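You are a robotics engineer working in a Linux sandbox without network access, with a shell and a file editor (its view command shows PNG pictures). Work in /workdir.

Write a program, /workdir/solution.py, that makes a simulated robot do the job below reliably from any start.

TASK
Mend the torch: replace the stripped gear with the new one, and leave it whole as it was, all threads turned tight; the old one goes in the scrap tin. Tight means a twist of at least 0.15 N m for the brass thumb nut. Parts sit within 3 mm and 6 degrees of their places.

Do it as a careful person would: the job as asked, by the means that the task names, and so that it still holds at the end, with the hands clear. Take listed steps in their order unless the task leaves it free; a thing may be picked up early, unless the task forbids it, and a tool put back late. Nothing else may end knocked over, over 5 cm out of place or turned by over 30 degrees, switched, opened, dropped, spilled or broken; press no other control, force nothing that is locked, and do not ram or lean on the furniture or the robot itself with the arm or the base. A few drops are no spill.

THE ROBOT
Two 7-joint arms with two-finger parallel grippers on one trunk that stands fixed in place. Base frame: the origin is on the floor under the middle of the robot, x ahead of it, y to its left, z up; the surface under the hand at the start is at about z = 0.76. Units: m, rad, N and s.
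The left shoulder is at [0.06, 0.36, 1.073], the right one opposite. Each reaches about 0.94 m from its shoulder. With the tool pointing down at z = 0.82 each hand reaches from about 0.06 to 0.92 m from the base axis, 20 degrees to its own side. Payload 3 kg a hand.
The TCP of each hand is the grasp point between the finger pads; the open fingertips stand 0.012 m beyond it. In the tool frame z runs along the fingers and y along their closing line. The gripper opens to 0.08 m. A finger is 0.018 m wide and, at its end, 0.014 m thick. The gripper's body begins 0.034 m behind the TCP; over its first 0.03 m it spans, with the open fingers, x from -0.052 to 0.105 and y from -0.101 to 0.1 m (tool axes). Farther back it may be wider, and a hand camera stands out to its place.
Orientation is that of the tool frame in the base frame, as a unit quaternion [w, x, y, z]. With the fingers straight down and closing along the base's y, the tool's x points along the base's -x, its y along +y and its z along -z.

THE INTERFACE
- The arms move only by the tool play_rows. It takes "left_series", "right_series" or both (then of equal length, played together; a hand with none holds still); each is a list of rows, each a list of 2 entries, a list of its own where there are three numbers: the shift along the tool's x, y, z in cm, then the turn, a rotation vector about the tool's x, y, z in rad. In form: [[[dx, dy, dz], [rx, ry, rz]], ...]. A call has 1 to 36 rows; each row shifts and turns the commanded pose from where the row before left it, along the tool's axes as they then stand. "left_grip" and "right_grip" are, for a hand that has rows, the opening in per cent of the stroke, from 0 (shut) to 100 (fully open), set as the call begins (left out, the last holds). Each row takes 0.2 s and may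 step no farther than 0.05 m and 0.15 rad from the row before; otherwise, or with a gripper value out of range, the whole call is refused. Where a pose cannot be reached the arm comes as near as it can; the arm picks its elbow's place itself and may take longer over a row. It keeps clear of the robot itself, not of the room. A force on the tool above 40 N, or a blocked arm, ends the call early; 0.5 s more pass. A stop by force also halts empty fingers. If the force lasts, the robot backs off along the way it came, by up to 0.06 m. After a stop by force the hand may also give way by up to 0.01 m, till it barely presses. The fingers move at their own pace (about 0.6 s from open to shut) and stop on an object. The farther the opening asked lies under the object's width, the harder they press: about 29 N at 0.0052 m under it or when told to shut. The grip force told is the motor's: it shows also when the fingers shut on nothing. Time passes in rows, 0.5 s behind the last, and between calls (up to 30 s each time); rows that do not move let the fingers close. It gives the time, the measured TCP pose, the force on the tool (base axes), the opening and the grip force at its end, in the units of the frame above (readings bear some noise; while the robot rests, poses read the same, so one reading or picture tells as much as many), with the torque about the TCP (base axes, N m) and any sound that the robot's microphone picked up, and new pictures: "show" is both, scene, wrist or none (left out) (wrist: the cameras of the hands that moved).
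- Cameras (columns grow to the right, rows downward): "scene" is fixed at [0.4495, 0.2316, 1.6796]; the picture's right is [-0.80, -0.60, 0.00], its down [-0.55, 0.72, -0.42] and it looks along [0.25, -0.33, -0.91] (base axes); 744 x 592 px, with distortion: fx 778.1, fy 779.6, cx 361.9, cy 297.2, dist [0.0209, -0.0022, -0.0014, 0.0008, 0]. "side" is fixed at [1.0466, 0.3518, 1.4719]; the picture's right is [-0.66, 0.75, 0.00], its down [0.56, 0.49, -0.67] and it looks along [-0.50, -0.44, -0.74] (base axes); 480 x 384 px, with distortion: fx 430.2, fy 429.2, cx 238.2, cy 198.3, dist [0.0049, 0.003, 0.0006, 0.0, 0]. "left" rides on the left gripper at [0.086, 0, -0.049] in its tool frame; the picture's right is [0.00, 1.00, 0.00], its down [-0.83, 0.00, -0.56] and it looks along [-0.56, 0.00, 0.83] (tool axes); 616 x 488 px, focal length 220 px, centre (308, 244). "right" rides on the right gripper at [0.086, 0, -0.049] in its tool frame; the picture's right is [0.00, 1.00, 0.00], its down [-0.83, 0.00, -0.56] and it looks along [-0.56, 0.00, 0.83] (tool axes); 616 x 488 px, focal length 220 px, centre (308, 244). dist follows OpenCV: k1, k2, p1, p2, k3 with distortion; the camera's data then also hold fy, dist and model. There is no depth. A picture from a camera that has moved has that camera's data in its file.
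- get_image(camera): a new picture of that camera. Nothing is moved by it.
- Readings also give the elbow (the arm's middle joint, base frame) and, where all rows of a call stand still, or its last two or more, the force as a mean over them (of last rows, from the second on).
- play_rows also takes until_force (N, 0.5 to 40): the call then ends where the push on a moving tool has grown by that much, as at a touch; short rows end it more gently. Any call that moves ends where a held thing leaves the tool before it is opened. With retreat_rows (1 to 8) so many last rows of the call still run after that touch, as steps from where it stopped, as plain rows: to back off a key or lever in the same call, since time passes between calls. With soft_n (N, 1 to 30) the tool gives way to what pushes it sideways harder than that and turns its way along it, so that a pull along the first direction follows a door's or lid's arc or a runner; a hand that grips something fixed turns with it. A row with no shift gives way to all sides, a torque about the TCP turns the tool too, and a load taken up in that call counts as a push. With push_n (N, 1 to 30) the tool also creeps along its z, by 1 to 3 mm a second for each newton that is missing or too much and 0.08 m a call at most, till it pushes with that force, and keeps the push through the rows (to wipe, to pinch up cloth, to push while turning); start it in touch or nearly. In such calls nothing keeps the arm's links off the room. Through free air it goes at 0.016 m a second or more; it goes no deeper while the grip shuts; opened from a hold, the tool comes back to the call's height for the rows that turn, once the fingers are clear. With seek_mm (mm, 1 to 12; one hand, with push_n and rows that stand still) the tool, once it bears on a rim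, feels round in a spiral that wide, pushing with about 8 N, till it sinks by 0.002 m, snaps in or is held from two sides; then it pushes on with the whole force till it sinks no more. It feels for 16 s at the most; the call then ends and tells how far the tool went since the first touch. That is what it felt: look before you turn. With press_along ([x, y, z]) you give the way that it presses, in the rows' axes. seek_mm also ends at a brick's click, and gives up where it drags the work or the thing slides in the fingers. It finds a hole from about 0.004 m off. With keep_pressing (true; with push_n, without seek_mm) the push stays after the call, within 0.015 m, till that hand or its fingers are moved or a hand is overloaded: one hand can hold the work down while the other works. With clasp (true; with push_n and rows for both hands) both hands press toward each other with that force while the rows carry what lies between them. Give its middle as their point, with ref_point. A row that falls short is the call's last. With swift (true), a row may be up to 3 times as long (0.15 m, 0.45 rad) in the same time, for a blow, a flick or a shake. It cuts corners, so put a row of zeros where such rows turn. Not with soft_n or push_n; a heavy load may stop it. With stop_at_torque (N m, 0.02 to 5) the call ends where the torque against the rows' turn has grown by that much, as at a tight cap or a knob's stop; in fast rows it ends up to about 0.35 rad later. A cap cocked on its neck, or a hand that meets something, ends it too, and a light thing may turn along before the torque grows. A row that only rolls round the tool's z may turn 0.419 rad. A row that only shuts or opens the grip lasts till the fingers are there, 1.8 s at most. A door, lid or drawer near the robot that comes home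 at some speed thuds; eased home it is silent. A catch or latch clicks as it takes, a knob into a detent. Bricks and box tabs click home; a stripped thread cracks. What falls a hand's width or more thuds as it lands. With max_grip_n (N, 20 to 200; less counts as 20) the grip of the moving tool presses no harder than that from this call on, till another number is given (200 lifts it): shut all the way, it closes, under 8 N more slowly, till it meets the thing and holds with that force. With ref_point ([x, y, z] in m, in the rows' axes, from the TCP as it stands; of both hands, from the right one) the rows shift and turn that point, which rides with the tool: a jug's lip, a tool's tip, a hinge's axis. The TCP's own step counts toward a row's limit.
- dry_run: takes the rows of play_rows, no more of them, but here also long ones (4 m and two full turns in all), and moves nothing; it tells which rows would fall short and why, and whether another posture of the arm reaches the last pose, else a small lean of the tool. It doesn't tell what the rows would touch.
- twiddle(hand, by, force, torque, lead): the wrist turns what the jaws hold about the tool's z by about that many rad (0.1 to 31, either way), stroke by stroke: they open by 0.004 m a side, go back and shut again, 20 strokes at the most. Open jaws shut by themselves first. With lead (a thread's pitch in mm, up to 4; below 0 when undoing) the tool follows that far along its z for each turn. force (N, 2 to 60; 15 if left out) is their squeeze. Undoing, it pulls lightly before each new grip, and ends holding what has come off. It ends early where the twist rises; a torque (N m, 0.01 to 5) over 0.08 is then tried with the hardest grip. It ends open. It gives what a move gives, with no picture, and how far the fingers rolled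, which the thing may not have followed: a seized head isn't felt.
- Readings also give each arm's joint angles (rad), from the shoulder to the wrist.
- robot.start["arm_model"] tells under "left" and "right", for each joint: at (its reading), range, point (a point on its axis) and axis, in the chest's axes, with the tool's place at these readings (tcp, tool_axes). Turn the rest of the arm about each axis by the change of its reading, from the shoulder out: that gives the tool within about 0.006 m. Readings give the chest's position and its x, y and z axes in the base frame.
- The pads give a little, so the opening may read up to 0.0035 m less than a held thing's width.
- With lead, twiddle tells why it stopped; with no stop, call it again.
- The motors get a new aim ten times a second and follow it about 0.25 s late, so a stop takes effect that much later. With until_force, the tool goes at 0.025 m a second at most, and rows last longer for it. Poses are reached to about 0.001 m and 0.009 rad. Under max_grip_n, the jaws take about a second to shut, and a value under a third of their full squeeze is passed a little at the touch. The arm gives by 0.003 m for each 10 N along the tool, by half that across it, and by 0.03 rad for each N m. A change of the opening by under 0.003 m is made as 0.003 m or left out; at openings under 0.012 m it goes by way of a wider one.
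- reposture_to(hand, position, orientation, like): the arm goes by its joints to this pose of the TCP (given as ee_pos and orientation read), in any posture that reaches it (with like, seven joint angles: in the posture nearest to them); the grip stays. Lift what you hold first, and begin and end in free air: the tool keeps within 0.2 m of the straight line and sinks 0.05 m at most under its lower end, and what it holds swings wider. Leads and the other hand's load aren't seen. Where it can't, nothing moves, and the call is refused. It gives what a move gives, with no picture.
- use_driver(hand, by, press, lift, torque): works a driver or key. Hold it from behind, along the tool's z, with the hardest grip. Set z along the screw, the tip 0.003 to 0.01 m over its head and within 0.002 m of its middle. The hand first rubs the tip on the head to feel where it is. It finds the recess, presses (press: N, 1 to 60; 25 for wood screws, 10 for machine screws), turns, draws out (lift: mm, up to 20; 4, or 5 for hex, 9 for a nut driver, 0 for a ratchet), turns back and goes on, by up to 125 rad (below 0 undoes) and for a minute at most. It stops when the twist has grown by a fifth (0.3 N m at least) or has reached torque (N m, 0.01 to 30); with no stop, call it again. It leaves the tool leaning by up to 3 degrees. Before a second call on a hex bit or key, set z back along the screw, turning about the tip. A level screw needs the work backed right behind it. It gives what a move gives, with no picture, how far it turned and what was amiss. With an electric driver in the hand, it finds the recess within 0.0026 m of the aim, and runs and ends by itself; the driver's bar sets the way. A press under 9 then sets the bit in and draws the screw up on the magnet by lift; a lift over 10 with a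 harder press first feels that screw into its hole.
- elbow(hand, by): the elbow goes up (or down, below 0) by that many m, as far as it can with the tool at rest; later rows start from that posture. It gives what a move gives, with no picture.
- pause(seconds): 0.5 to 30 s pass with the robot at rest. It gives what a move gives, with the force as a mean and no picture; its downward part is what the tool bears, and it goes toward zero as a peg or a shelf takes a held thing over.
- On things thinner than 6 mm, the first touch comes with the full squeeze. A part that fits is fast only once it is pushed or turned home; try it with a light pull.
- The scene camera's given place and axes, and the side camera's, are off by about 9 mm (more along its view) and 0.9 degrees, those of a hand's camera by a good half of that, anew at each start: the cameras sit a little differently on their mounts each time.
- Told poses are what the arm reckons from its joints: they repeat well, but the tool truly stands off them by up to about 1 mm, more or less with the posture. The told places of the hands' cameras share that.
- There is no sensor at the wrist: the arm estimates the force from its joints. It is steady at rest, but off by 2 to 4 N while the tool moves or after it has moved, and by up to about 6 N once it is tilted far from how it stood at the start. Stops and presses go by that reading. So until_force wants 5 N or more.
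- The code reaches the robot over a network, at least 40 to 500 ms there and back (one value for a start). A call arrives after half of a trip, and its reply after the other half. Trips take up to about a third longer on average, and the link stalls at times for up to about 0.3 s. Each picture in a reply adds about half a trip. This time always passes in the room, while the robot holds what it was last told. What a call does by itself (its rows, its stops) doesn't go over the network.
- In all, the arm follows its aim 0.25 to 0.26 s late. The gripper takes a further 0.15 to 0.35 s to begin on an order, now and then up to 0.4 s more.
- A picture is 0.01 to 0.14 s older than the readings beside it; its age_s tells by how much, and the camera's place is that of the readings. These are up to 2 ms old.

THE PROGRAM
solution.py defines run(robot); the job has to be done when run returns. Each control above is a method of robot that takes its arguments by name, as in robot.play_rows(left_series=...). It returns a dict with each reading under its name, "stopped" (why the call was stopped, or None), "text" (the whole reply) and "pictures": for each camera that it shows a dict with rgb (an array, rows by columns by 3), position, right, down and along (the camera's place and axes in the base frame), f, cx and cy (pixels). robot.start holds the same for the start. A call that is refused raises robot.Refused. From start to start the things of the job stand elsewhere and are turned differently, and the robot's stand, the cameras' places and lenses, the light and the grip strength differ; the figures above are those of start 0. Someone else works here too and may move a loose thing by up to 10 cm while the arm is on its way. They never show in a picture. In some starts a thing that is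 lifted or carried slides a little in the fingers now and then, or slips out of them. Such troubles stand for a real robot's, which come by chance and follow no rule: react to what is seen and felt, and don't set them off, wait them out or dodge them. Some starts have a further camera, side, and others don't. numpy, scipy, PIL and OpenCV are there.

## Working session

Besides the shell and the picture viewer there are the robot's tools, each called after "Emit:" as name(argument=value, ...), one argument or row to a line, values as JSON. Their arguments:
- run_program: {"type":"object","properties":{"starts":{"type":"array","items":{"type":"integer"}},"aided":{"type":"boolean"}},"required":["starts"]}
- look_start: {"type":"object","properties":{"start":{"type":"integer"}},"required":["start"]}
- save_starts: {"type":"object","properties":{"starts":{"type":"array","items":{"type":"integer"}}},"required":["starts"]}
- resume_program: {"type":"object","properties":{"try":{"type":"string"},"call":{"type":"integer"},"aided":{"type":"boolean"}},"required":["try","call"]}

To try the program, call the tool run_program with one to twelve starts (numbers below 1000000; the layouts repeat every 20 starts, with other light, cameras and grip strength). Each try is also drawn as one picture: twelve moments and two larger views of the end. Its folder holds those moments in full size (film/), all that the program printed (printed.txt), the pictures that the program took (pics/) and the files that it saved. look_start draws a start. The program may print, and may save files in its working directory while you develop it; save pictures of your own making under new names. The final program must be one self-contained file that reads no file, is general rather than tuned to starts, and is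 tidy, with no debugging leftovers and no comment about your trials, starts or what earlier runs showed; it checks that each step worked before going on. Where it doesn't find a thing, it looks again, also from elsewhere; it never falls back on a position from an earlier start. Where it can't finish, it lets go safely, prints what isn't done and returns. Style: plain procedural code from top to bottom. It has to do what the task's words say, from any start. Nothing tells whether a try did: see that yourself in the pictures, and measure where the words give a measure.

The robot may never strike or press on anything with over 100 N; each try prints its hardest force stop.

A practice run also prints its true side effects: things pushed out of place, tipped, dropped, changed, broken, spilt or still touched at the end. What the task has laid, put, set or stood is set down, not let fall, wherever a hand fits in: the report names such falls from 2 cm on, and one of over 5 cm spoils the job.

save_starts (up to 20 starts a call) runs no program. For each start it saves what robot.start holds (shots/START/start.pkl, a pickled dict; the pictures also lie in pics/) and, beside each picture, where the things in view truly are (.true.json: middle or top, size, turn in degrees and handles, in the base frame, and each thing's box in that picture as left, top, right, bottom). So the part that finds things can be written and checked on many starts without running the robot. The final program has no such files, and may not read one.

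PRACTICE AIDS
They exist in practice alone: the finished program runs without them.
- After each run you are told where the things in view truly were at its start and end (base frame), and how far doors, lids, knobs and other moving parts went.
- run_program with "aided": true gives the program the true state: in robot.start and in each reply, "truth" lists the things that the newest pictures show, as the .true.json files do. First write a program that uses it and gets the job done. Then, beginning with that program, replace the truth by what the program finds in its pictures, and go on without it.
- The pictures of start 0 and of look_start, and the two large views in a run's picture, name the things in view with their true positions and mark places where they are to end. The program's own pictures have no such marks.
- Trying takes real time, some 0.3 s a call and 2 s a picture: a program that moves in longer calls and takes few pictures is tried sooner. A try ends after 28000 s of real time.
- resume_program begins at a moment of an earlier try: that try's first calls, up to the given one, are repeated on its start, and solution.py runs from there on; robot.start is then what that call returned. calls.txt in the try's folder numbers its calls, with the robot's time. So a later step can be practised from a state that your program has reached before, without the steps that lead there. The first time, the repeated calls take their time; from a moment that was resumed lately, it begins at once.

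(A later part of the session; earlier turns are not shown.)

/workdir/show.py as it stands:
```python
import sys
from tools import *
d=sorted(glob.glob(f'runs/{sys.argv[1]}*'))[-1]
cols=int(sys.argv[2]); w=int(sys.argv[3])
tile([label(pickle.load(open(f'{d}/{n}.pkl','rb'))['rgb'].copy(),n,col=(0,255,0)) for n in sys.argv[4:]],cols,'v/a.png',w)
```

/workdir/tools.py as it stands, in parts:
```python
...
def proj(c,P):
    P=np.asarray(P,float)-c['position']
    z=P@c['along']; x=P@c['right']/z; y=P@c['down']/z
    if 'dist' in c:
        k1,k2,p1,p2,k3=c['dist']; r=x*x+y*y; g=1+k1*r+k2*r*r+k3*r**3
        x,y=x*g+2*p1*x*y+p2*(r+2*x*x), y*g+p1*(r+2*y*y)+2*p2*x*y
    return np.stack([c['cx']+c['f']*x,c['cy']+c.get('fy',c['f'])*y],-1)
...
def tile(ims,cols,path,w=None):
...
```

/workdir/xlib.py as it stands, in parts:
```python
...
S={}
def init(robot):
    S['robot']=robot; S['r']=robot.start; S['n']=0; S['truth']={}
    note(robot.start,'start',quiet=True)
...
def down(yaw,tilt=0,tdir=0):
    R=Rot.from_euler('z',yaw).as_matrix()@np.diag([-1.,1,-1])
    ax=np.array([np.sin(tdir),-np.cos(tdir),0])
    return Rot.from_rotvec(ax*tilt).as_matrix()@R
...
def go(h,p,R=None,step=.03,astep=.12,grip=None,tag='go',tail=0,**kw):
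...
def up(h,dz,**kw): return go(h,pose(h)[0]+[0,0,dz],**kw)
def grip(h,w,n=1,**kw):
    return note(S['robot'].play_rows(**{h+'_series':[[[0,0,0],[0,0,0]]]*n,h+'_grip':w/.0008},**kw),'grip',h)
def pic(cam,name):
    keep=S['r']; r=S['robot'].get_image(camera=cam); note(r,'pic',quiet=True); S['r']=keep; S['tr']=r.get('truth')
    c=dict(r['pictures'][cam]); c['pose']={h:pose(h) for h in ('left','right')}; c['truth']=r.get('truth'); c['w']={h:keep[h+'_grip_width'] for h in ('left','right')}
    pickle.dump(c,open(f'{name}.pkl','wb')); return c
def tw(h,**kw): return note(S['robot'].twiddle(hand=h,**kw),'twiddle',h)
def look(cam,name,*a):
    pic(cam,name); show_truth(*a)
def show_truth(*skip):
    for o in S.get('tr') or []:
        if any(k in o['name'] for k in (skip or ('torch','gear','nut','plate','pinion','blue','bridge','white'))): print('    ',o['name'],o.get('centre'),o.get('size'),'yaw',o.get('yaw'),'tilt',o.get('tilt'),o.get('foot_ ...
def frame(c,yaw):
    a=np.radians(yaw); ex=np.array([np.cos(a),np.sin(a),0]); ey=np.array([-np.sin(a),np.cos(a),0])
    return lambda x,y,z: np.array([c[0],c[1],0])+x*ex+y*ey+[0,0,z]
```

View /workdir/v/a.png

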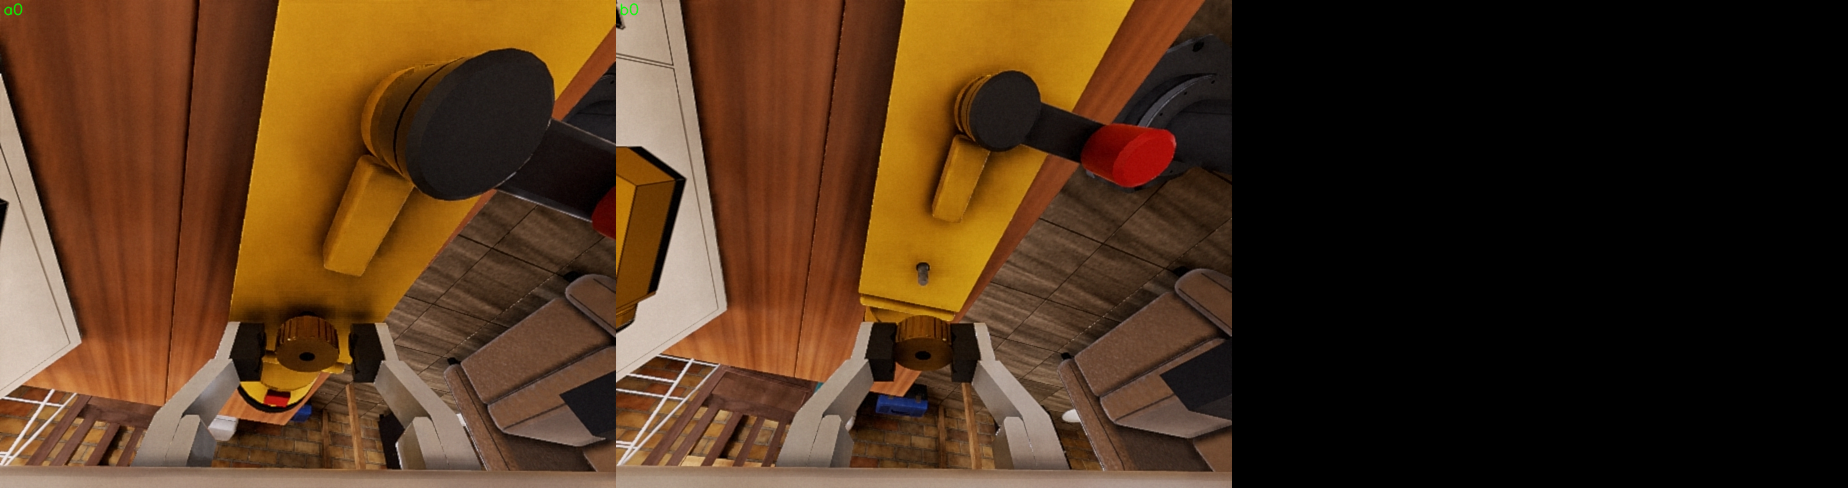

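```bash
cd /workdir; cat > e.py <<'E'
Z=[[0,0,0],[0,0,0]]
def cov(h):
    pic(h,'tmp'); c=S['truth']['torch cover'][0]; return frame(c['centre'],c['yaw']), np.radians(c['yaw'])
def run(robot):
    init(robot); h='left'
    up(h,.03); go(h,[.70,.45,.89],down(0)); go(h,[.70,.45,.785]); go(h,[.70,.45,.765],step=.004,until_force=6)
    grip(h,.04); up(h,.12)
    go(h,[.76,.2,.9]); T,a=cov(h)
    go(h,T(.08,0,.88),down(a+np.pi/2)); go(h,T(.08,0,.826),step=.01)
    for k in range(6):
        r=tw(h,by=-30,force=30,lead=-1); look(h,f'a{k}','nut','body')
        if r['left_grasp_force']>3: break
    up(h,.06); go(h,[.70,.40,.89],down(0)); go(h,[.70,.40,.785]); go(h,[.70,.40,.765],step=.004,until_force=6)
    grip(h,.03); up(h,.12); look(h,'b0','nut','body')
    go(h,[.76,.25,.9]); T,a=cov(h)
    go(h,T(-.004,0,.88),down(a)); look(h,'b1','cover')
    go(h,T(-.004,0,.826),step=.01,until_force=8); grip(h,0,max_grip_n=40); look(h,'b2','cover')
    for k in range(4):
        up(h,.015,step=.003); look(h,f'c{k}'); pic('side',f's{k}')
    up(h,.04); look('scene','d0'); pic('side','d1')
E
cat xlib.py e.py > solution.py
```

```text
(no output)
```

Emit:
resume_program(
  try="005_start14",
  call=24,
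  aided=true,
)

```text
start 14: the program ran to its end; ended at 453 s after 45 calls; force stops 0; side effects: wt cover is still touched; picture: runs/006_start14/film.png
truly, at the start (base frame, m): torch body middle [0.775, 0.265, 0.792], turned -91.0 degrees; new gear middle [0.813, 0.1, 0.769], turned -51.0 degrees; torch cover middle [0.775, 0.238, 0.798], turned -91.0 degrees; brass thumb nut middle [0.776, 0.298, 0.818], turned -91.0 degrees; brass thumb nut middle [0.774, 0.159, 0.818], turned -91.0 degrees; torch crank middle [0.775, 0.196, 0.842], turned -91.0 degrees; scrap top [0.878, -0.039, 0.764], turned 10.0 degrees; scrap tin middle [0.878, -0.039, 0.771], turned 10.0 degrees
truly, at the end (base frame, m): torch body middle [0.773, 0.267, 0.792], turned -83.0 degrees; small white gear middle [0.771, 0.277, 0.781], turned -83.0 degrees; new gear middle [0.813, 0.1, 0.769], turned -51.0 degrees; blue gear bridge middle [0.773, 0.263, 0.798], turned -83.0 degrees; torch cover middle [0.776, 0.24, 0.898], turned -83.0 degrees; brass thumb nut middle [0.7, 0.449, 0.767], turned -144.0 degrees; brass thumb nut middle [0.7, 0.399, 0.767], turned -89.0 degrees; torch crank middle [0.764, 0.213, 0.938], turned -175.0 degrees; stripped gear middle [0.775, 0.25, 0.781], turned -84.0 degrees; scrap top [0.878, -0.039, 0.764], turned 10.0 degrees; leaflet middle [0.993, 0.255, 0.905], turned -90.0 degrees; scrap tin middle [0.878, -0.039, 0.771], turned 10.0 degrees; dial middle [1.02, 0.52, 0.808], turned to 0.0 degrees (shut 0.0, open 355.0); kitchen timer middle [1.02, 0.52, 0.777], turned -110.0 degrees; butter dish lid middle [1.16, 0.37, 0.804], turned 100.0 degrees; butter dish middle [1.16, 0.37, 0.768], turned 100.0 degrees
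truly, parts that move: dial turns from 0 (shut) to 355 (open) degrees: 0 at the start, 0 to 0 on the way, 0 at the end
9.0 tilt 0 [0.76, 0.774]
     torch crank [0.764, 0.213, 0.868] [0.051, 0.02, 0.032] yaw -176.0 tilt 0 [0.852, 0.884]
[449.1] go left p=[0.7748 0.245  0.8714] yaw=-82.9 z=[ 0.0015 -0.0013] F=[-1.1, 0.8, -0.9] T=[-0.09, -0.05, -0.19] w=0.0135 g=37.1 stop=None []
     torch body [0.773, 0.267, 0.792] [0.239, 0.072, 0.064] yaw -83.0 tilt 0 [0.76, 0.824]
     new gear [0.813, 0.1, 0.769] [0.036, 0.036, 0.018] yaw -51.0 tilt 0 [0.76, 0.778]
     blue gear bridge [0.773, 0.263, 0.798] [0.038, 0.064, 0.015] yaw -83.0 tilt 0 [0.791, 0.806]
     torch cover [0.775, 0.241, 0.843] [0.185, 0.072, 0.052] yaw -83.0 tilt 0 [0.817, 0.869]
     brass thumb nut [0.7, 0.449, 0.767] [0.025, 0.024, 0.014] yaw -144.0 tilt 0 [0.76, 0.774]
     brass thumb nut [0.7, 0.399, 0.767] [0.025, 0.024, 0.014] yaw -89.0 tilt 0 [0.76, 0.774]
     torch crank [0.763, 0.213, 0.883] [0.051, 0.02, 0.032] yaw -175.0 tilt 0 [0.867, 0.899]
[451.3] go left p=[0.7752 0.2447 0.8864] yaw=-82.9 z=[ 0.0015 -0.0013] F=[-0.9, 0.1, -2.6] T=[-0.02, -0.01, -0.21] w=0.0135 g=36.2 stop=None []
     torch body [0.773, 0.267, 0.792] [0.239, 0.072, 0.064] yaw -83.0 tilt 0 [0.76, 0.824]
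     new gear [0.813, 0.1, 0.769] [0.036, 0.036, 0.018] yaw -51.0 tilt 0 [0.76, 0.778]
     blue gear bridge [0.773, 0.263, 0.798] [0.038, 0.064, 0.015] yaw -83.0 tilt 0 [0.791, 0.806]
     torch cover [0.776, 0.241, 0.858] [0.185, 0.072, 0.052] yaw -83.0 tilt 0 [0.832, 0.884]
     brass thumb nut [0.7, 0.449, 0.767] [0.025, 0.024, 0.014] yaw -144.0 tilt 0 [0.76, 0.774]
     brass thumb nut [0.7, 0.399, 0.767] [0.025, 0.024, 0.014] yaw -89.0 tilt 0 [0.76, 0.774]
     torch crank [0.764, 0.213, 0.898] [0.051, 0.02, 0.032] yaw -175.0 tilt 0 [0.882, 0.914]
[452.7] go left p=[0.7753 0.2451 0.9266] yaw=-82.9 z=[ 0.0015 -0.0013] F=[0.0, 1.1, -1.4] T=[0.04, 0.06, -0.06] w=0.0135 g=37.1 stop=None []
     torch body [0.773, 0.267, 0.792] [0.239, 0.072, 0.064] yaw -83.0 tilt 0 [0.76, 0.824]
     new gear [0.813, 0.1, 0.769] [0.036, 0.036, 0.018] yaw -51.0 tilt 0 [0.76, 0.778]
     blue gear bridge [0.773, 0.263, 0.798] [0.038, 0.064, 0.015] yaw -83.0 tilt 0 [0.791, 0.806]
     torch cover [0.776, 0.241, 0.899] [0.185, 0.072, 0.052] yaw -83.0 tilt 0 [0.873, 0.925]
     brass thumb nut [0.7, 0.449, 0.767] [0.025, 0.024, 0.014] yaw -144.0 tilt 0 [0.76, 0.774]
     brass thumb nut [0.7, 0.399, 0.767] [0.025, 0.024, 0.014] yaw -89.0 tilt 0 [0.76, 0.774]
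     torch crank [0.764, 0.213, 0.938] [0.051, 0.02, 0.032] yaw -175.0 tilt 0 [0.922, 0.954]
```

```bash
cd /workdir; d=$(ls -d runs/* | tail -1); grep -E '^\[|black' $d/printed.txt | cut -c1-260 | sed -n '3,26p'; python3 - <<'E'
from tools import *
d='runs/006_start14/'
L=lambda n:pickle.load(open(d+n+'.pkl','rb'))
def crop(n,P,r):
    c=L(n); u,v=proj(c,P).astype(int); return cv2.resize(c['rgb'][max(0,v-r):v+r,max(0,u-r):u+r],(600,600),interpolation=cv2.INTER_CUBIC)
tile([crop('d0',[.775,.25,.83],120),crop('d1',[.775,.25,.83],70),L('c3')['rgb']],3,'v/a.png')
E
```

```text
[222.8] go left p=[0.7006 0.4511 0.7855] yaw=0.5 z=[ 0.    -0.002] F=[-1.2, -0.3, 0.8] T=[-0.01, -0.29, -0.05] w=0.0232 g=34.7 stop=None []
[224.4] go left p=[0.7007 0.4497 0.7742] yaw=0.5 z=[-0.002 -0.002] F=[-0.1, 0.1, 0.9] T=[0.04, -0.01, -0.02] w=0.0232 g=34.6 stop=stopped in row 5 (left hand): the force on the tool changed by as much as was asked; the commanded pose now lies on the row's line
[225.5] grip left p=[0.6997 0.4497 0.7744] yaw=0.5 z=[-0.002 -0.002] F=[-1.1, 0.5, 0.5] T=[0.04, -0.06, -0.07] w=0.0402 g=0.1 stop=None []
[226.9] go left p=[0.699  0.4497 0.8935] yaw=0.3 z=[-0.004 -0.002] F=[-1.2, 1.2, 0.4] T=[-0.04, -0.02, 0.0] w=0.0402 g=0.2 stop=None []
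[229.4] go left p=[0.759  0.1997 0.9007] yaw=0.1 z=[-0.004 -0.   ] F=[-0.5, 0.8, -0.6] T=[-0.15, 0.01, 0.12] w=0.0402 g=0.1 stop=None []
[230.6] go left p=[0.7865 0.1616 0.8797] yaw=6.1 z=[0.004  0.0002] F=[-1.0, 2.3, -0.2] T=[-0.27, 0.02, -0.07] w=0.0402 g=0.1 stop=None []
[232.4] go left p=[0.7868 0.1612 0.8268] yaw=6.0 z=[ 0.0061 -0.0017] F=[-0.9, -0.2, 0.4] T=[-0.19, -0.11, 0.09] w=0.0402 g=0.1 stop=None []
[297.4] twiddle left p=[0.7856 0.1619 0.8299] yaw=96.2 z=[-0.0045  0.004 ] F=[-0.2, 0.5, 1.6] T=[-0.07, 0.05, -0.05] w=0.0381 g=0.1 stop=None ['fingers rolled: -14.137', 'strokes: 6']
[360.9] twiddle left p=[0.7864 0.1617 0.8333] yaw=97.1 z=[ 0.0002 -0.0028] F=[-1.2, -0.2, 1.4] T=[0.0, -0.13, 0.12] w=0.0381 g=0.0 stop=None ['fingers rolled: -12.566', 'strokes: 5']
[421.6] twiddle left p=[0.785  0.162  0.8418] yaw=97.3 z=[0.0053 0.006 ] F=[0.5, -0.8, -0.7] T=[0.0, -0.03, -0.05] w=0.0243 g=25.9 stop=it has come off its thread and is still held ['fingers rolled: -12.566', 'strokes: 5', 'stopped: it has come off its thread 
[422.9] go left p=[0.7847 0.1622 0.9008] yaw=97.3 z=[0.0025 0.0058] F=[-0.6, 1.9, -1.3] T=[-0.36, -0.16, -0.04] w=0.024 g=35.5 stop=None []
[426.6] go left p=[0.6998 0.3997 0.8902] yaw=0.3 z=[ 0.006 -0.002] F=[0.5, -0.6, 0.3] T=[0.09, -0.14, 0.01] w=0.024 g=35.2 stop=None []
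[428.1] go left p=[0.6999 0.3999 0.7858] yaw=0.3 z=[ 0.008 -0.002] F=[-1.3, -0.6, -0.3] T=[0.0, -0.15, 0.0] w=0.024 g=35.1 stop=None []
[429.4] go left p=[0.6997 0.3999 0.7791] yaw=0.3 z=[ 0.006 -0.002] F=[-0.8, 0.9, 0.2] T=[-0.17, -0.09, 0.0] w=0.024 g=36.0 stop=stopped in row 4 (left hand): the force on the tool changed by as much as was asked; the commanded pose now lies on the row's line, 
[431.0] grip left p=[0.6997 0.3999 0.7792] yaw=-0.1 z=[ 0.006 -0.002] F=[-1.5, -0.5, 0.7] T=[0.01, -0.19, 0.0] w=0.03 g=0.0 stop=None []
[432.6] go left p=[0.7002 0.3997 0.8995] yaw=-0.1 z=[ 0.006 -0.002] F=[1.0, 0.2, 0.4] T=[-0.07, 0.09, -0.13] w=0.03 g=0.1 stop=None []
[434.6] go left p=[0.7603 0.2502 0.8998] yaw=-0.0 z=[0.002 0.002] F=[-2.6, -0.4, 0.4] T=[0.03, -0.17, -0.09] w=0.03 g=0.1 stop=None []
[438.0] go left p=[0.776  0.2451 0.8798] yaw=-83.1 z=[ 0.0015 -0.0013] F=[-0.1, -0.8, 1.2] T=[0.04, -0.1, -0.32] w=0.03 g=0.0 stop=None []
[441.0] go left p=[0.7756 0.2449 0.8262] yaw=-82.9 z=[ 0.0015 -0.0013] F=[0.1, 0.3, 1.2] T=[-0.03, 0.03, -0.12] w=0.03 g=0.1 stop=None []
[442.5] grip left p=[0.7755 0.2449 0.8261] yaw=-82.9 z=[ 0.0015 -0.0013] F=[0.1, 0.2, 1.0] T=[-0.05, 0.04, -0.13] w=0.0135 g=36.6 stop=None []
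[444.5] go left p=[0.7749 0.2449 0.841 ] yaw=-82.9 z=[ 0.0015 -0.0013] F=[-0.7, 0.1, -2.0] T=[-0.06, -0.04, -0.27] w=0.0135 g=37.1 stop=None []
[446.8] go left p=[0.7751 0.2453 0.8559] yaw=-82.9 z=[ 0.0015 -0.0013] F=[0.0, 0.9, -1.2] T=[0.08, 0.12, -0.18] w=0.0135 g=37.0 stop=None []
[449.1] go left p=[0.7748 0.245  0.8714] yaw=-82.9 z=[ 0.0015 -0.0013] F=[-1.1, 0.8, -0.9] T=[-0.09, -0.05, -0.19] w=0.0135 g=37.1 stop=None []
[451.3] go left p=[0.7752 0.2447 0.8864] yaw=-82.9 z=[ 0.0015 -0.0013] F=[-0.9, 0.1, -2.6] T=[-0.02, -0.01, -0.21] w=0.0135 g=36.2 stop=None []
```

View /workdir/v/a.png

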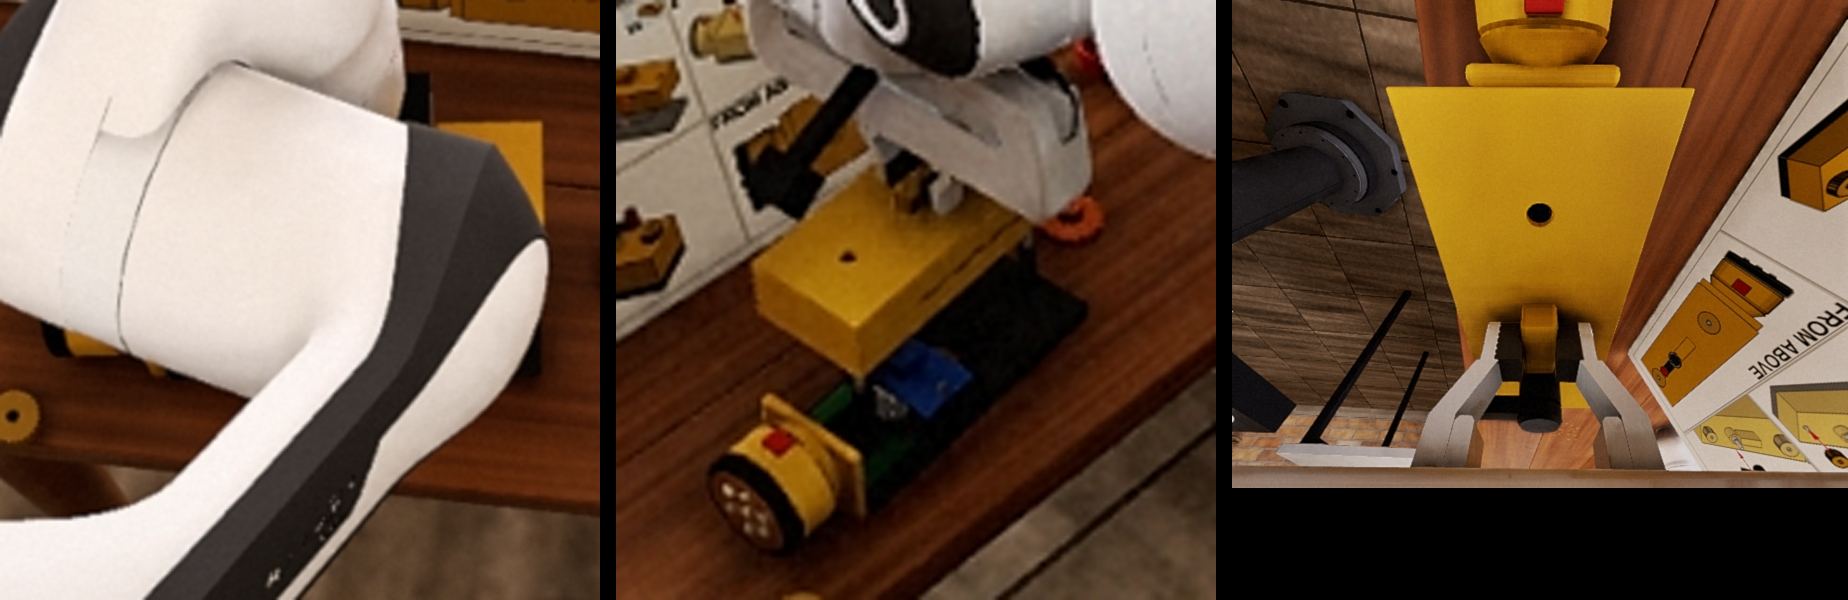

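```bash
cd /workdir; tail -1 runs/006_start14/calls.txt; cat > e.py <<'E'
Z=[[0,0,0],[0,0,0]]
def bod(h):
    pic(h,'tmp'); c=S['truth']['torch body'][0]; T=frame(c['centre'],c['yaw']); return frame(T(.027,0,0),c['yaw']), np.radians(c['yaw'])
def run(robot):
    init(robot); h='left'
    go(h,[.72,.05,.93],down(-np.pi/2)); go(h,[.72,.05,.83]); go(h,[.72,.05,.80],step=.004,until_force=6)
    grip(h,.03); up(h,.08); look(h,'p0','cover','crank','black')
    go(h,[.75,.25,.9],down(0),grip=.08); T,a=bod(h)
    go(h,T(-.02,0.05,.86),down(a+np.pi/2)); look(h,'a0')
    go(h,T(-.02,0.0,.85),down(a+np.pi/2)); pic(h,'a1')
    go(h,T(-.02,0.0,.87),down(a+np.pi),grip=.04); go(h,T(-.02,0.0,.84),down(a+np.pi)); pic(h,'a2')
    go(h,T(-.06,0.0,.85),down(a+np.pi)); pic(h,'a3')
    go(h,T(.0,0.0,.87),down(a)); go(h,T(.03,0.0,.85),down(a)); pic(h,'a4');  go(h,T(.08,0.0,.85),down(a)); pic(h,'a5')
E
cat xlib.py e.py > solution.py
```

```text
69 453.0 s get_image
```

Emit:
resume_program(
  try="006_start14",
  call=69,
  aided=true,
)

```text
start 14: the program ran to its end; ended at 482 s after 22 calls; force stops 0; side effects: none; picture: runs/007_start14/film.png
truly, at the start (base frame, m): torch body middle [0.775, 0.265, 0.792], turned -91.0 degrees; new gear middle [0.813, 0.1, 0.769], turned -51.0 degrees; torch cover middle [0.775, 0.238, 0.798], turned -91.0 degrees; brass thumb nut middle [0.776, 0.298, 0.818], turned -91.0 degrees; brass thumb nut middle [0.774, 0.159, 0.818], turned -91.0 degrees; torch crank middle [0.775, 0.196, 0.842], turned -91.0 degrees; scrap top [0.878, -0.039, 0.764], turned 10.0 degrees; scrap tin middle [0.878, -0.039, 0.771], turned 10.0 degrees
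truly, at the end (base frame, m): torch body middle [0.773, 0.267, 0.792], turned -83.0 degrees; small white gear middle [0.771, 0.277, 0.781], turned -83.0 degrees; new gear middle [0.813, 0.1, 0.769], turned -51.0 degrees; blue gear bridge middle [0.773, 0.263, 0.798], turned -83.0 degrees; torch cover middle [0.72, 0.045, 0.786], turned -90.0 degrees; brass thumb nut middle [0.7, 0.449, 0.767], turned -144.0 degrees; brass thumb nut middle [0.7, 0.399, 0.767], turned -85.0 degrees; torch crank middle [0.705, 0.019, 0.826], turned 177.0 degrees; stripped gear middle [0.775, 0.25, 0.781], turned -84.0 degrees; scrap top [0.878, -0.039, 0.764], turned 10.0 degrees; leaflet middle [0.993, 0.255, 0.905], turned -90.0 degrees; scrap tin middle [0.878, -0.039, 0.771], turned 10.0 degrees; salt shaker middle [1.14, 0.03, 0.804], turned 90.0 degrees; pepper mill middle [1.12, -0.05, 0.85], turned 90.0 degrees; dial middle [1.02, 0.52, 0.808], turned to 0.0 degrees (shut 0.0, open 355.0); butter dish lid middle [1.16, 0.37, 0.804], turned 100.0 degrees
truly, parts that move: dial turns from 0 (shut) to 355 (open) degrees: 0 at the start, 0 to 0 on the way, 0 at the end
.0028] F=[-2.1, 0.5, 1.0] T=[-0.06, -0.05, 0.06] w=0.0305 g=0.0 stop=None []
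[460.7] go left p=[0.7194 0.0496 0.8938] yaw=-90.2 z=[-0.     -0.0028] F=[-0.2, -0.7, 0.5] T=[0.06, -0.04, -0.08] w=0.0305 g=0.1 stop=None []
     torch cover [0.72, 0.045, 0.786] [0.185, 0.072, 0.052] yaw -90.0 tilt 0 [0.76, 0.812]
     torch crank [0.705, 0.019, 0.826] [0.051, 0.02, 0.032] yaw 177.0 tilt 0 [0.81, 0.842]
[464.4] go left p=[0.7499 0.2497 0.901 ] yaw=0.3 z=[ 0.004 -0.004] F=[-1.7, 0.2, 0.1] T=[-0.19, -0.21, -0.13] w=0.0797 g=0.0 stop=None []
[466.0] go left p=[0.8226 0.2668 0.8586] yaw=6.8 z=[-0.0024  0.0059] F=[0.1, 1.2, 0.5] T=[-0.31, 0.1, -0.05] w=0.0797 g=0.1 stop=None []
     torch body [0.773, 0.267, 0.792] [0.239, 0.072, 0.064] yaw -83.0 tilt 0 [0.76, 0.824]
     small white gear [0.771, 0.277, 0.781] [0.014, 0.014, 0.018] yaw -83.0 tilt 0 [0.772, 0.79]
     new gear [0.813, 0.1, 0.769] [0.036, 0.036, 0.018] yaw -51.0 tilt 0 [0.76, 0.778]
     blue gear bridge [0.773, 0.263, 0.798] [0.038, 0.064, 0.015] yaw -83.0 tilt 0 [0.791, 0.806]
     torch cover [0.72, 0.045, 0.786] [0.185, 0.072, 0.052] yaw -90.0 tilt 0 [0.76, 0.812]
     brass thumb nut [0.7, 0.449, 0.767] [0.025, 0.024, 0.014] yaw -144.0 tilt 0 [0.76, 0.774]
     brass thumb nut [0.7, 0.399, 0.767] [0.025, 0.024, 0.014] yaw -85.0 tilt 0 [0.76, 0.774]
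     torch crank [0.705, 0.019, 0.826] [0.051, 0.02, 0.032] yaw 177.0 tilt 0 [0.81, 0.842]
     stripped gear [0.775, 0.25, 0.781] [0.036, 0.036, 0.018] yaw -84.0 tilt 0 [0.772, 0.79]
[467.2] go left p=[0.7746 0.2595 0.8512] yaw=6.8 z=[ 0.0042 -0.0038] F=[-0.4, 1.5, -0.2] T=[-0.07, 0.06, -0.03] w=0.0797 g=0.1 stop=None []
[470.9] go left p=[0.7737 0.2598 0.8692] yaw=97.3 z=[-0.0058  0.0025] F=[0.1, 1.1, 0.5] T=[-0.08, 0.19, -0.11] w=0.0397 g=0.2 stop=None []
[471.9] go left p=[0.7742 0.2606 0.8395] yaw=97.2 z=[-0.0058  0.0025] F=[-1.9, -0.3, 0.3] T=[0.09, -0.23, -0.07] w=0.0397 g=0.1 stop=None []
[473.2] go left p=[0.7686 0.3002 0.8507] yaw=96.6 z=[ 0.006  -0.0053] F=[-0.6, 1.6, 0.3] T=[-0.24, -0.06, -0.09] w=0.0397 g=0.0 stop=None []
[479.5] go left p=[0.7767 0.241  0.8695] yaw=-82.7 z=[-0.0004  0.0056] F=[0.0, 0.1, 1.3] T=[-0.06, 0.12, -0.09] w=0.0397 g=0.1 stop=None []
[480.5] go left p=[0.7795 0.2094 0.8505] yaw=-83.0 z=[-0.0012 -0.0043] F=[-1.8, 0.6, 0.2] T=[-0.08, -0.17, -0.25] w=0.0397 g=0.1 stop=None []
[481.8] go left p=[0.7856 0.1612 0.8493] yaw=-82.9 z=[-0.0013 -0.0015] F=[-2.1, -1.1, -0.7] T=[-0.02, -0.24, -0.06] w=0.0397 g=0.1 stop=None []
```

```bash
cd /workdir; d=$(ls -d runs/* | tail -1); python3 show.py $(basename $d) 3 660 a0 a1 a2 a3 a4 a5
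```

```text
(no output)
```

View /workdir/v/a.png

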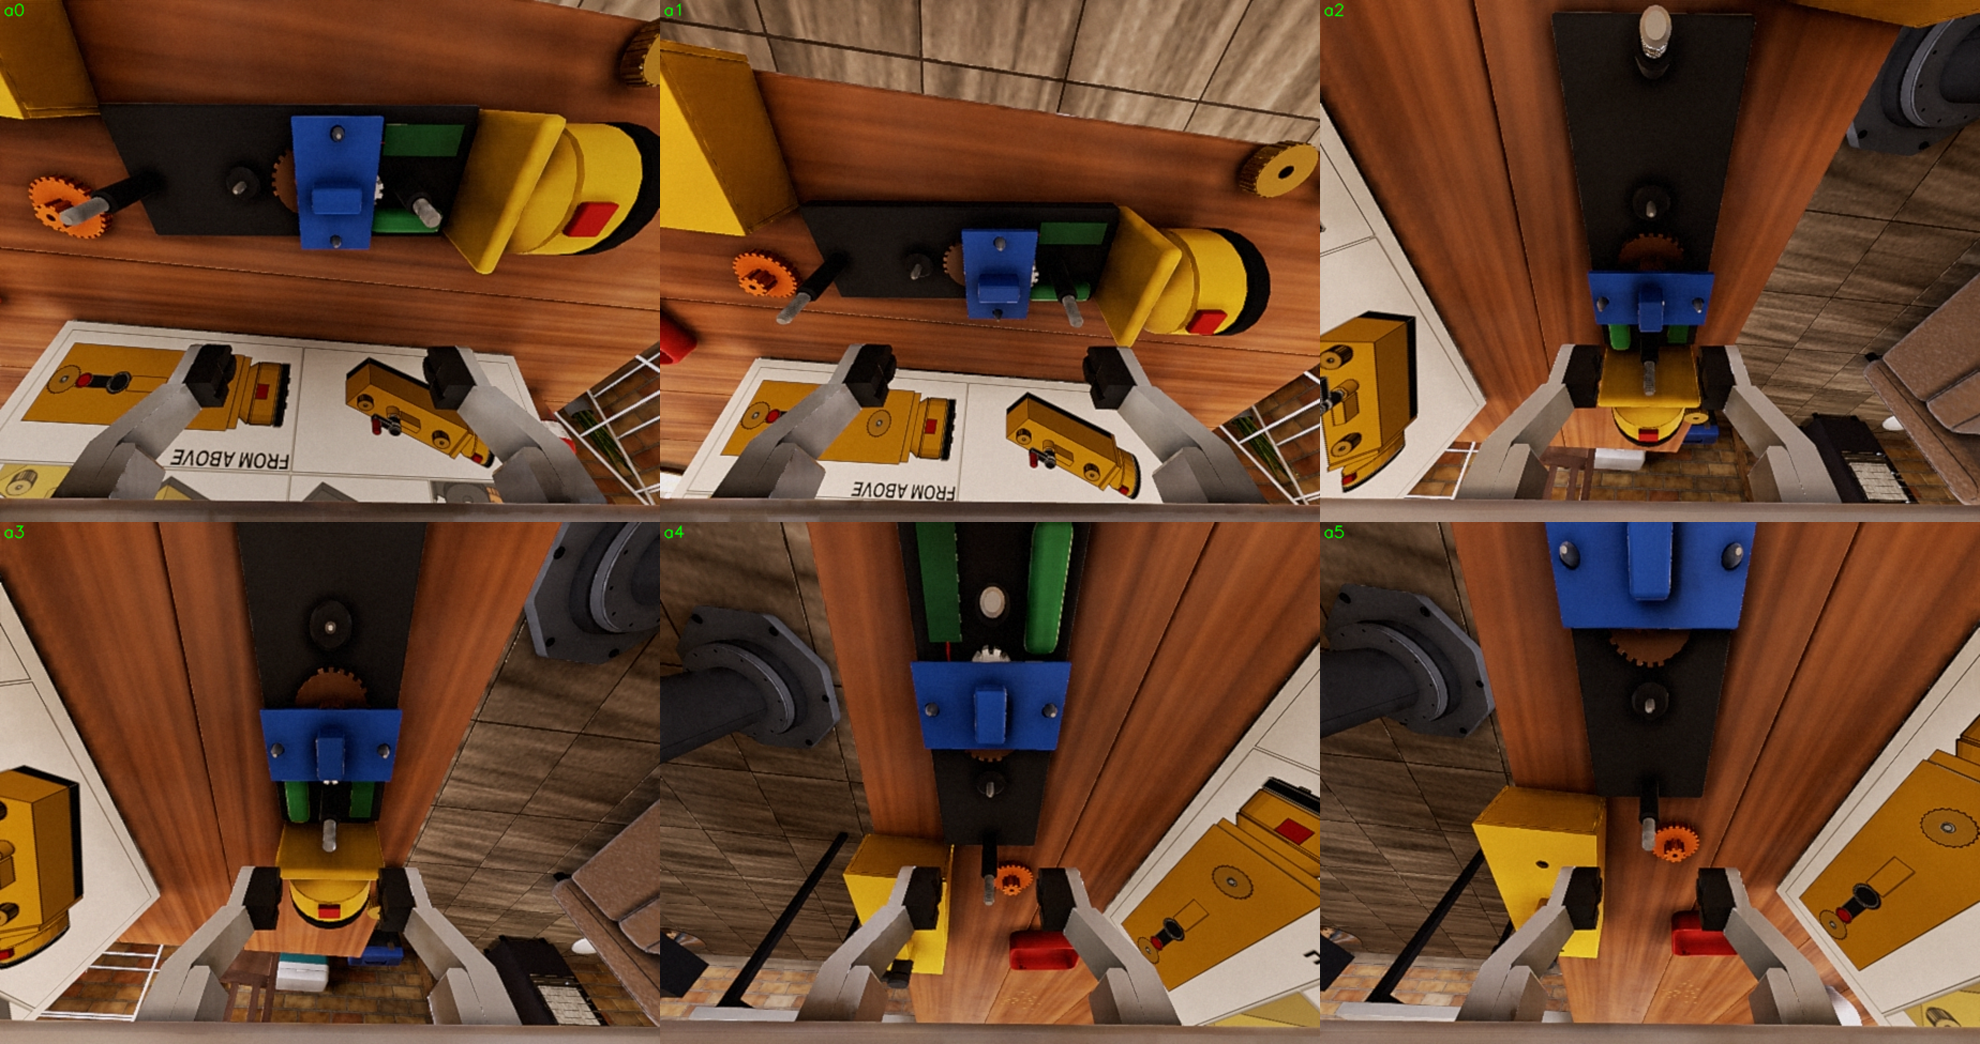

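```bash
cd /workdir; tail -1 runs/007_start14/calls.txt; cat > e.py <<'E'
Z=[[0,0,0],[0,0,0]]
def bod(h):
    pic(h,'tmp'); c=S['truth']['torch body'][0]; T=frame(c['centre'],c['yaw']); return frame(T(.027,0,0),c['yaw']), np.radians(c['yaw'])
def views(h,T,a,tag,x0=-.015,z=.84):
    for k,(x,y,yaw) in enumerate([(x0,0,90),(x0,.045,90),(x0-.03,.03,135),(x0-.045,0,180),(x0,0,180),(x0+.03,.03,45),(x0+.045,0,0),(x0,0,0)]):
        go(h,T(x,y,z+.015),down(a+np.radians(yaw))); pic(h,f'{tag}{k}')
def run(robot):
    init(robot); h='left'
    up(h,.02); go(h,[.775,.26,.87],down(0),grip=.032); T,a=bod(h)
    views(h,T,a,'a')
    go(h,T(-.023,0,.85),down(a+np.pi/2)); go(h,T(-.023,0,.82)); pic(h,'b0')
    go(h,T(-.023,0,.80),step=.003,until_force=6); up(h,.001); pic(h,'b1')
    grip(h,0,max_grip_n=20); pic(h,'b2'); up(h,.02,step=.004); look(h,'b3','bridge','body'); up(h,.03)
    go(h,[.80,.46,.86],down(0)); go(h,[.80,.46,.79]); go(h,[.80,.46,.765],step=.003,until_force=6); look(h,'b4','bridge'); grip(h,.032); up(h,.03); look(h,'b5','bridge'); up(h,.06)
    go(h,T(0,0,.87))
    views(h,T,a,'c'); show_truth()
    go(h,T(-.007,0,.83),down(a),grip=.026); pic(h,'d0');  go(h,T(-.007,0,.805)); pic(h,'d1'); go(h,T(-.007,0,.785),step=.003,until_force=6); up(h,.001); pic(h,'d2')
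    grip(h,0,max_grip_n=20); pic(h,'d3'); up(h,.02,step=.004); look(h,'d4','gear','body'); up(h,.05)
    go(h,[.80,.53,.87],down(0)); go(h,[.80,.53,.795]); go(h,[.80,.53,.765],step=.003,until_force=6);  grip(h,.026); up(h,.03); look(h,'d5','gear'); up(h,.06)
    go(h,T(0,0,.87))
    views(h,T,a,'e'); show_truth()
E
cat xlib.py e.py > solution.py
```

```text
91 481.9 s get_image
```

Emit:
resume_program(
  try="007_start14",
  call=91,
  aided=true,
)

```text
start 14: the program ran to its end; ended at 584 s after 91 calls; force stops 0; side effects: none; picture: runs/008_start14/film.png
truly, at the start (base frame, m): torch body middle [0.775, 0.265, 0.792], turned -91.0 degrees; new gear middle [0.813, 0.1, 0.769], turned -51.0 degrees; torch cover middle [0.775, 0.238, 0.798], turned -91.0 degrees; brass thumb nut middle [0.776, 0.298, 0.818], turned -91.0 degrees; brass thumb nut middle [0.774, 0.159, 0.818], turned -91.0 degrees; torch crank middle [0.775, 0.196, 0.842], turned -91.0 degrees; scrap top [0.878, -0.039, 0.764], turned 10.0 degrees; scrap tin middle [0.878, -0.039, 0.771], turned 10.0 degrees
truly, at the end (base frame, m): torch body middle [0.774, 0.266, 0.792], turned -83.0 degrees; small white gear middle [0.773, 0.276, 0.781], turned -83.0 degrees; new gear middle [0.813, 0.1, 0.769], turned -51.0 degrees; blue gear bridge middle [0.799, 0.46, 0.767], turned -90.0 degrees; torch cover middle [0.72, 0.045, 0.786], turned -90.0 degrees; brass thumb nut middle [0.7, 0.449, 0.767], turned -144.0 degrees; brass thumb nut middle [0.7, 0.399, 0.767], turned -85.0 degrees; torch crank middle [0.705, 0.019, 0.826], turned 177.0 degrees; stripped gear middle [0.799, 0.53, 0.769], turned -1.0 degrees; scrap top [0.878, -0.039, 0.764], turned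 10.0 degrees; leaflet middle [0.993, 0.255, 0.905], turned -90.0 degrees; scrap tin middle [0.878, -0.039, 0.771], turned 10.0 degrees; dial middle [1.02, 0.52, 0.808], turned to 0.0 degrees (shut 0.0, open 355.0); kitchen timer middle [1.02, 0.52, 0.777], turned -110.0 degrees; butter dish lid middle [1.16, 0.37, 0.804], turned 100.0 degrees; butter dish middle [1.16, 0.37, 0.768], turned 100.0 degrees
truly, parts that move: dial turns from 0 (shut) to 355 (open) degrees: 0 at the start, 0 to 0 on the way, 0 at the end
 [0.772, 0.79]
     new gear [0.813, 0.1, 0.769] [0.036, 0.036, 0.018] yaw -51.0 tilt 0 [0.76, 0.778]
     blue gear bridge [0.799, 0.46, 0.767] [0.038, 0.064, 0.015] yaw -90.0 tilt 0 [0.76, 0.775]
     stripped gear [0.799, 0.53, 0.769] [0.036, 0.036, 0.018] yaw -1.0 tilt 0 [0.76, 0.778]
[564.0] go left p=[0.7993 0.5302 0.869 ] yaw=-0.1 z=[-0.002  0.004] F=[0.1, 0.9, 0.2] T=[-0.08, -0.02, -0.17] w=0.0259 g=0.1 stop=None []
[566.6] go left p=[0.7777 0.2405 0.871 ] yaw=-0.1 z=[0.    0.006] F=[-0.6, -0.4, 2.2] T=[0.1, -0.15, -0.12] w=0.0259 g=0.0 stop=None []
[567.7] go left p=[0.7742 0.2547 0.8553] yaw=7.0 z=[ 0.0004 -0.006 ] F=[0.6, 0.7, 1.8] T=[-0.06, 0.04, -0.08] w=0.0259 g=0.1 stop=None []
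[569.3] go left p=[0.8198 0.2612 0.8549] yaw=7.5 z=[-0.0004  0.006 ] F=[-0.9, -0.1, 0.6] T=[0.07, -0.07, -0.01] w=0.0259 g=0.1 stop=None []
[571.5] go left p=[0.8009 0.2884 0.8552] yaw=51.7 z=[ 0.0026 -0.0054] F=[-1.1, 0.4, 1.9] T=[-0.08, 0.03, -0.04] w=0.0259 g=0.2 stop=None []
[573.8] go left p=[0.7691 0.2996 0.8549] yaw=97.2 z=[0.0028 0.0002] F=[-0.8, 1.7, -0.2] T=[-0.15, 0.01, 0.07] w=0.0259 g=0.0 stop=None []
[575.0] go left p=[0.7741 0.2554 0.8551] yaw=97.0 z=[0.004  0.0045] F=[0.2, 0.7, 1.5] T=[-0.03, 0.04, 0.1] w=0.0259 g=0.1 stop=None []
[579.9] go left p=[0.8072 0.2284 0.8542] yaw=-38.2 z=[-0.0102 -0.0049] F=[0.0, 0.9, -0.8] T=[-0.09, 0.06, -0.07] w=0.0259 g=0.0 stop=None []
[582.1] go left p=[0.7803 0.2107 0.8553] yaw=-83.1 z=[-0.0002  0.0028] F=[-1.8, 1.1, 0.8] T=[-0.08, 0.0, -0.01] w=0.0259 g=0.1 stop=None []
[583.4] go left p=[0.7743 0.2556 0.8555] yaw=-83.0 z=[0. 0.] F=[0.1, -0.8, 1.2] T=[0.4, -0.05, -0.13] w=0.0259 g=0.1 stop=None []
     torch body [0.774, 0.266, 0.792] [0.239, 0.072, 0.064] yaw -83.0 tilt 0 [0.76, 0.824]
     small white gear [0.773, 0.276, 0.781] [0.014, 0.014, 0.018] yaw -83.0 tilt 0 [0.772, 0.79]
     new gear [0.813, 0.1, 0.769] [0.036, 0.036, 0.018] yaw -51.0 tilt 0 [0.76, 0.778]
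     blue gear bridge [0.799, 0.46, 0.767] [0.038, 0.064, 0.015] yaw -90.0 tilt 0 [0.76, 0.775]
     torch cover [0.72, 0.045, 0.786] [0.185, 0.072, 0.052] yaw -90.0 tilt 0 [0.76, 0.812]
     brass thumb nut [0.7, 0.449, 0.767] [0.025, 0.024, 0.014] yaw -144.0 tilt 0 [0.76, 0.774]
     brass thumb nut [0.7, 0.399, 0.767] [0.025, 0.024, 0.014] yaw -85.0 tilt 0 [0.76, 0.774]
     torch crank [0.705, 0.019, 0.826] [0.051, 0.02, 0.032] yaw 177.0 tilt 0 [0.81, 0.842]
     stripped gear [0.799, 0.53, 0.769] [0.036, 0.036, 0.018] yaw -1.0 tilt 0 [0.76, 0.778]
```

```bash
cd /workdir; d=$(ls -d runs/* | tail -1); grep -A1 -E 'stop=s|^\[.*grip' $d/printed.txt | cut -c1-190; python3 show.py $(basename $d) 3 616 b1 b3 b5 c1 c3 d2 d4 e1 e4
```

```text
[508.9] go left p=[0.7737 0.2627 0.8114] yaw=6.8 z=[ 0.0002 -0.004 ] F=[-0.3, 0.5, 0.2] T=[-0.24, -0.04, -0.23] w=0.0316 g=0.0 stop=stopped in row 5 (left hand): the force on the tool change
[509.8] go left p=[0.7734 0.2627 0.8126] yaw=6.8 z=[ 0.0002 -0.004 ] F=[-0.6, 0.7, 0.4] T=[-0.27, -0.05, -0.24] w=0.0316 g=0.1 stop=None []
[511.6] grip left p=[0.7735 0.2628 0.8126] yaw=6.8 z=[-0.0001  0.002 ] F=[-1.6, -0.3, 0.8] T=[-0.13, -0.21, -0.24] w=0.0211 g=17.0 stop=None []
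[513.6] go left p=[0.7738 0.2628 0.8327] yaw=6.8 z=[-0.0001  0.002 ] F=[-1.5, 0.6, 1.3] T=[-0.11, -0.17, -0.05] w=0.0211 g=17.0 stop=None []
--
[519.9] go left p=[0.7993 0.4605 0.7818] yaw=-0.1 z=[ 0.002 -0.004] F=[-1.1, -0.2, 1.9] T=[0.0, -0.03, -0.02] w=0.0211 g=17.4 stop=stopped in row 5 (left hand): the force on the tool changed
     blue gear bridge [0.799, 0.46, 0.768] [0.038, 0.064, 0.015] yaw -90.0 tilt 0 [0.76, 0.775]
[521.2] grip left p=[0.7994 0.4605 0.7817] yaw=-0.1 z=[-0.    -0.004] F=[-1.0, -0.2, 1.6] T=[0.02, -0.02, -0.02] w=0.0321 g=0.0 stop=None []
[522.2] go left p=[0.7992 0.4607 0.8108] yaw=-0.1 z=[-0.    -0.004] F=[-0.8, 0.0, 0.8] T=[-0.07, 0.04, -0.07] w=0.0321 g=0.0 stop=None []
--
[547.3] go left p=[0.7765 0.2469 0.791 ] yaw=-83.1 z=[-0.0028 -0.0002] F=[-1.4, -0.9, 0.3] T=[-0.02, -0.16, -0.06] w=0.0251 g=0.2 stop=stopped in row 7 (left hand): the force on the tool cha
[548.1] go left p=[0.7764 0.247  0.792 ] yaw=-83.1 z=[-0.0042 -0.0017] F=[-0.1, 0.1, 0.6] T=[-0.02, 0.0, -0.04] w=0.0251 g=0.0 stop=None []
[550.4] grip left p=[0.7763 0.2469 0.7919] yaw=-83.1 z=[-0.0042 -0.0017] F=[-0.3, 0.1, 0.1] T=[0.0, -0.02, -0.04] w=0.0119 g=16.5 stop=None []
[552.4] go left p=[0.776  0.2472 0.8115] yaw=-83.1 z=[-0.0042 -0.0017] F=[0.5, 0.4, -0.9] T=[-0.13, 0.06, -0.05] w=0.0119 g=16.7 stop=None []
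--
[560.7] go left p=[0.8004 0.5301 0.7798] yaw=-0.1 z=[0.    0.004] F=[-1.3, 0.6, 1.7] T=[-0.2, -0.11, -0.15] w=0.0119 g=17.0 stop=stopped in row 8 (left hand): the force on the tool changed b
[561.7] grip left p=[0.8004 0.5301 0.7798] yaw=-0.1 z=[0.    0.004] F=[-1.2, 0.6, 1.5] T=[-0.21, -0.1, -0.15] w=0.0259 g=0.1 stop=None []
[562.8] go left p=[0.7995 0.5297 0.8091] yaw=-0.1 z=[-0.002  0.004] F=[-0.5, 1.2, -1.3] T=[-0.06, -0.08, -0.14] w=0.0259 g=0.0 stop=None []
```

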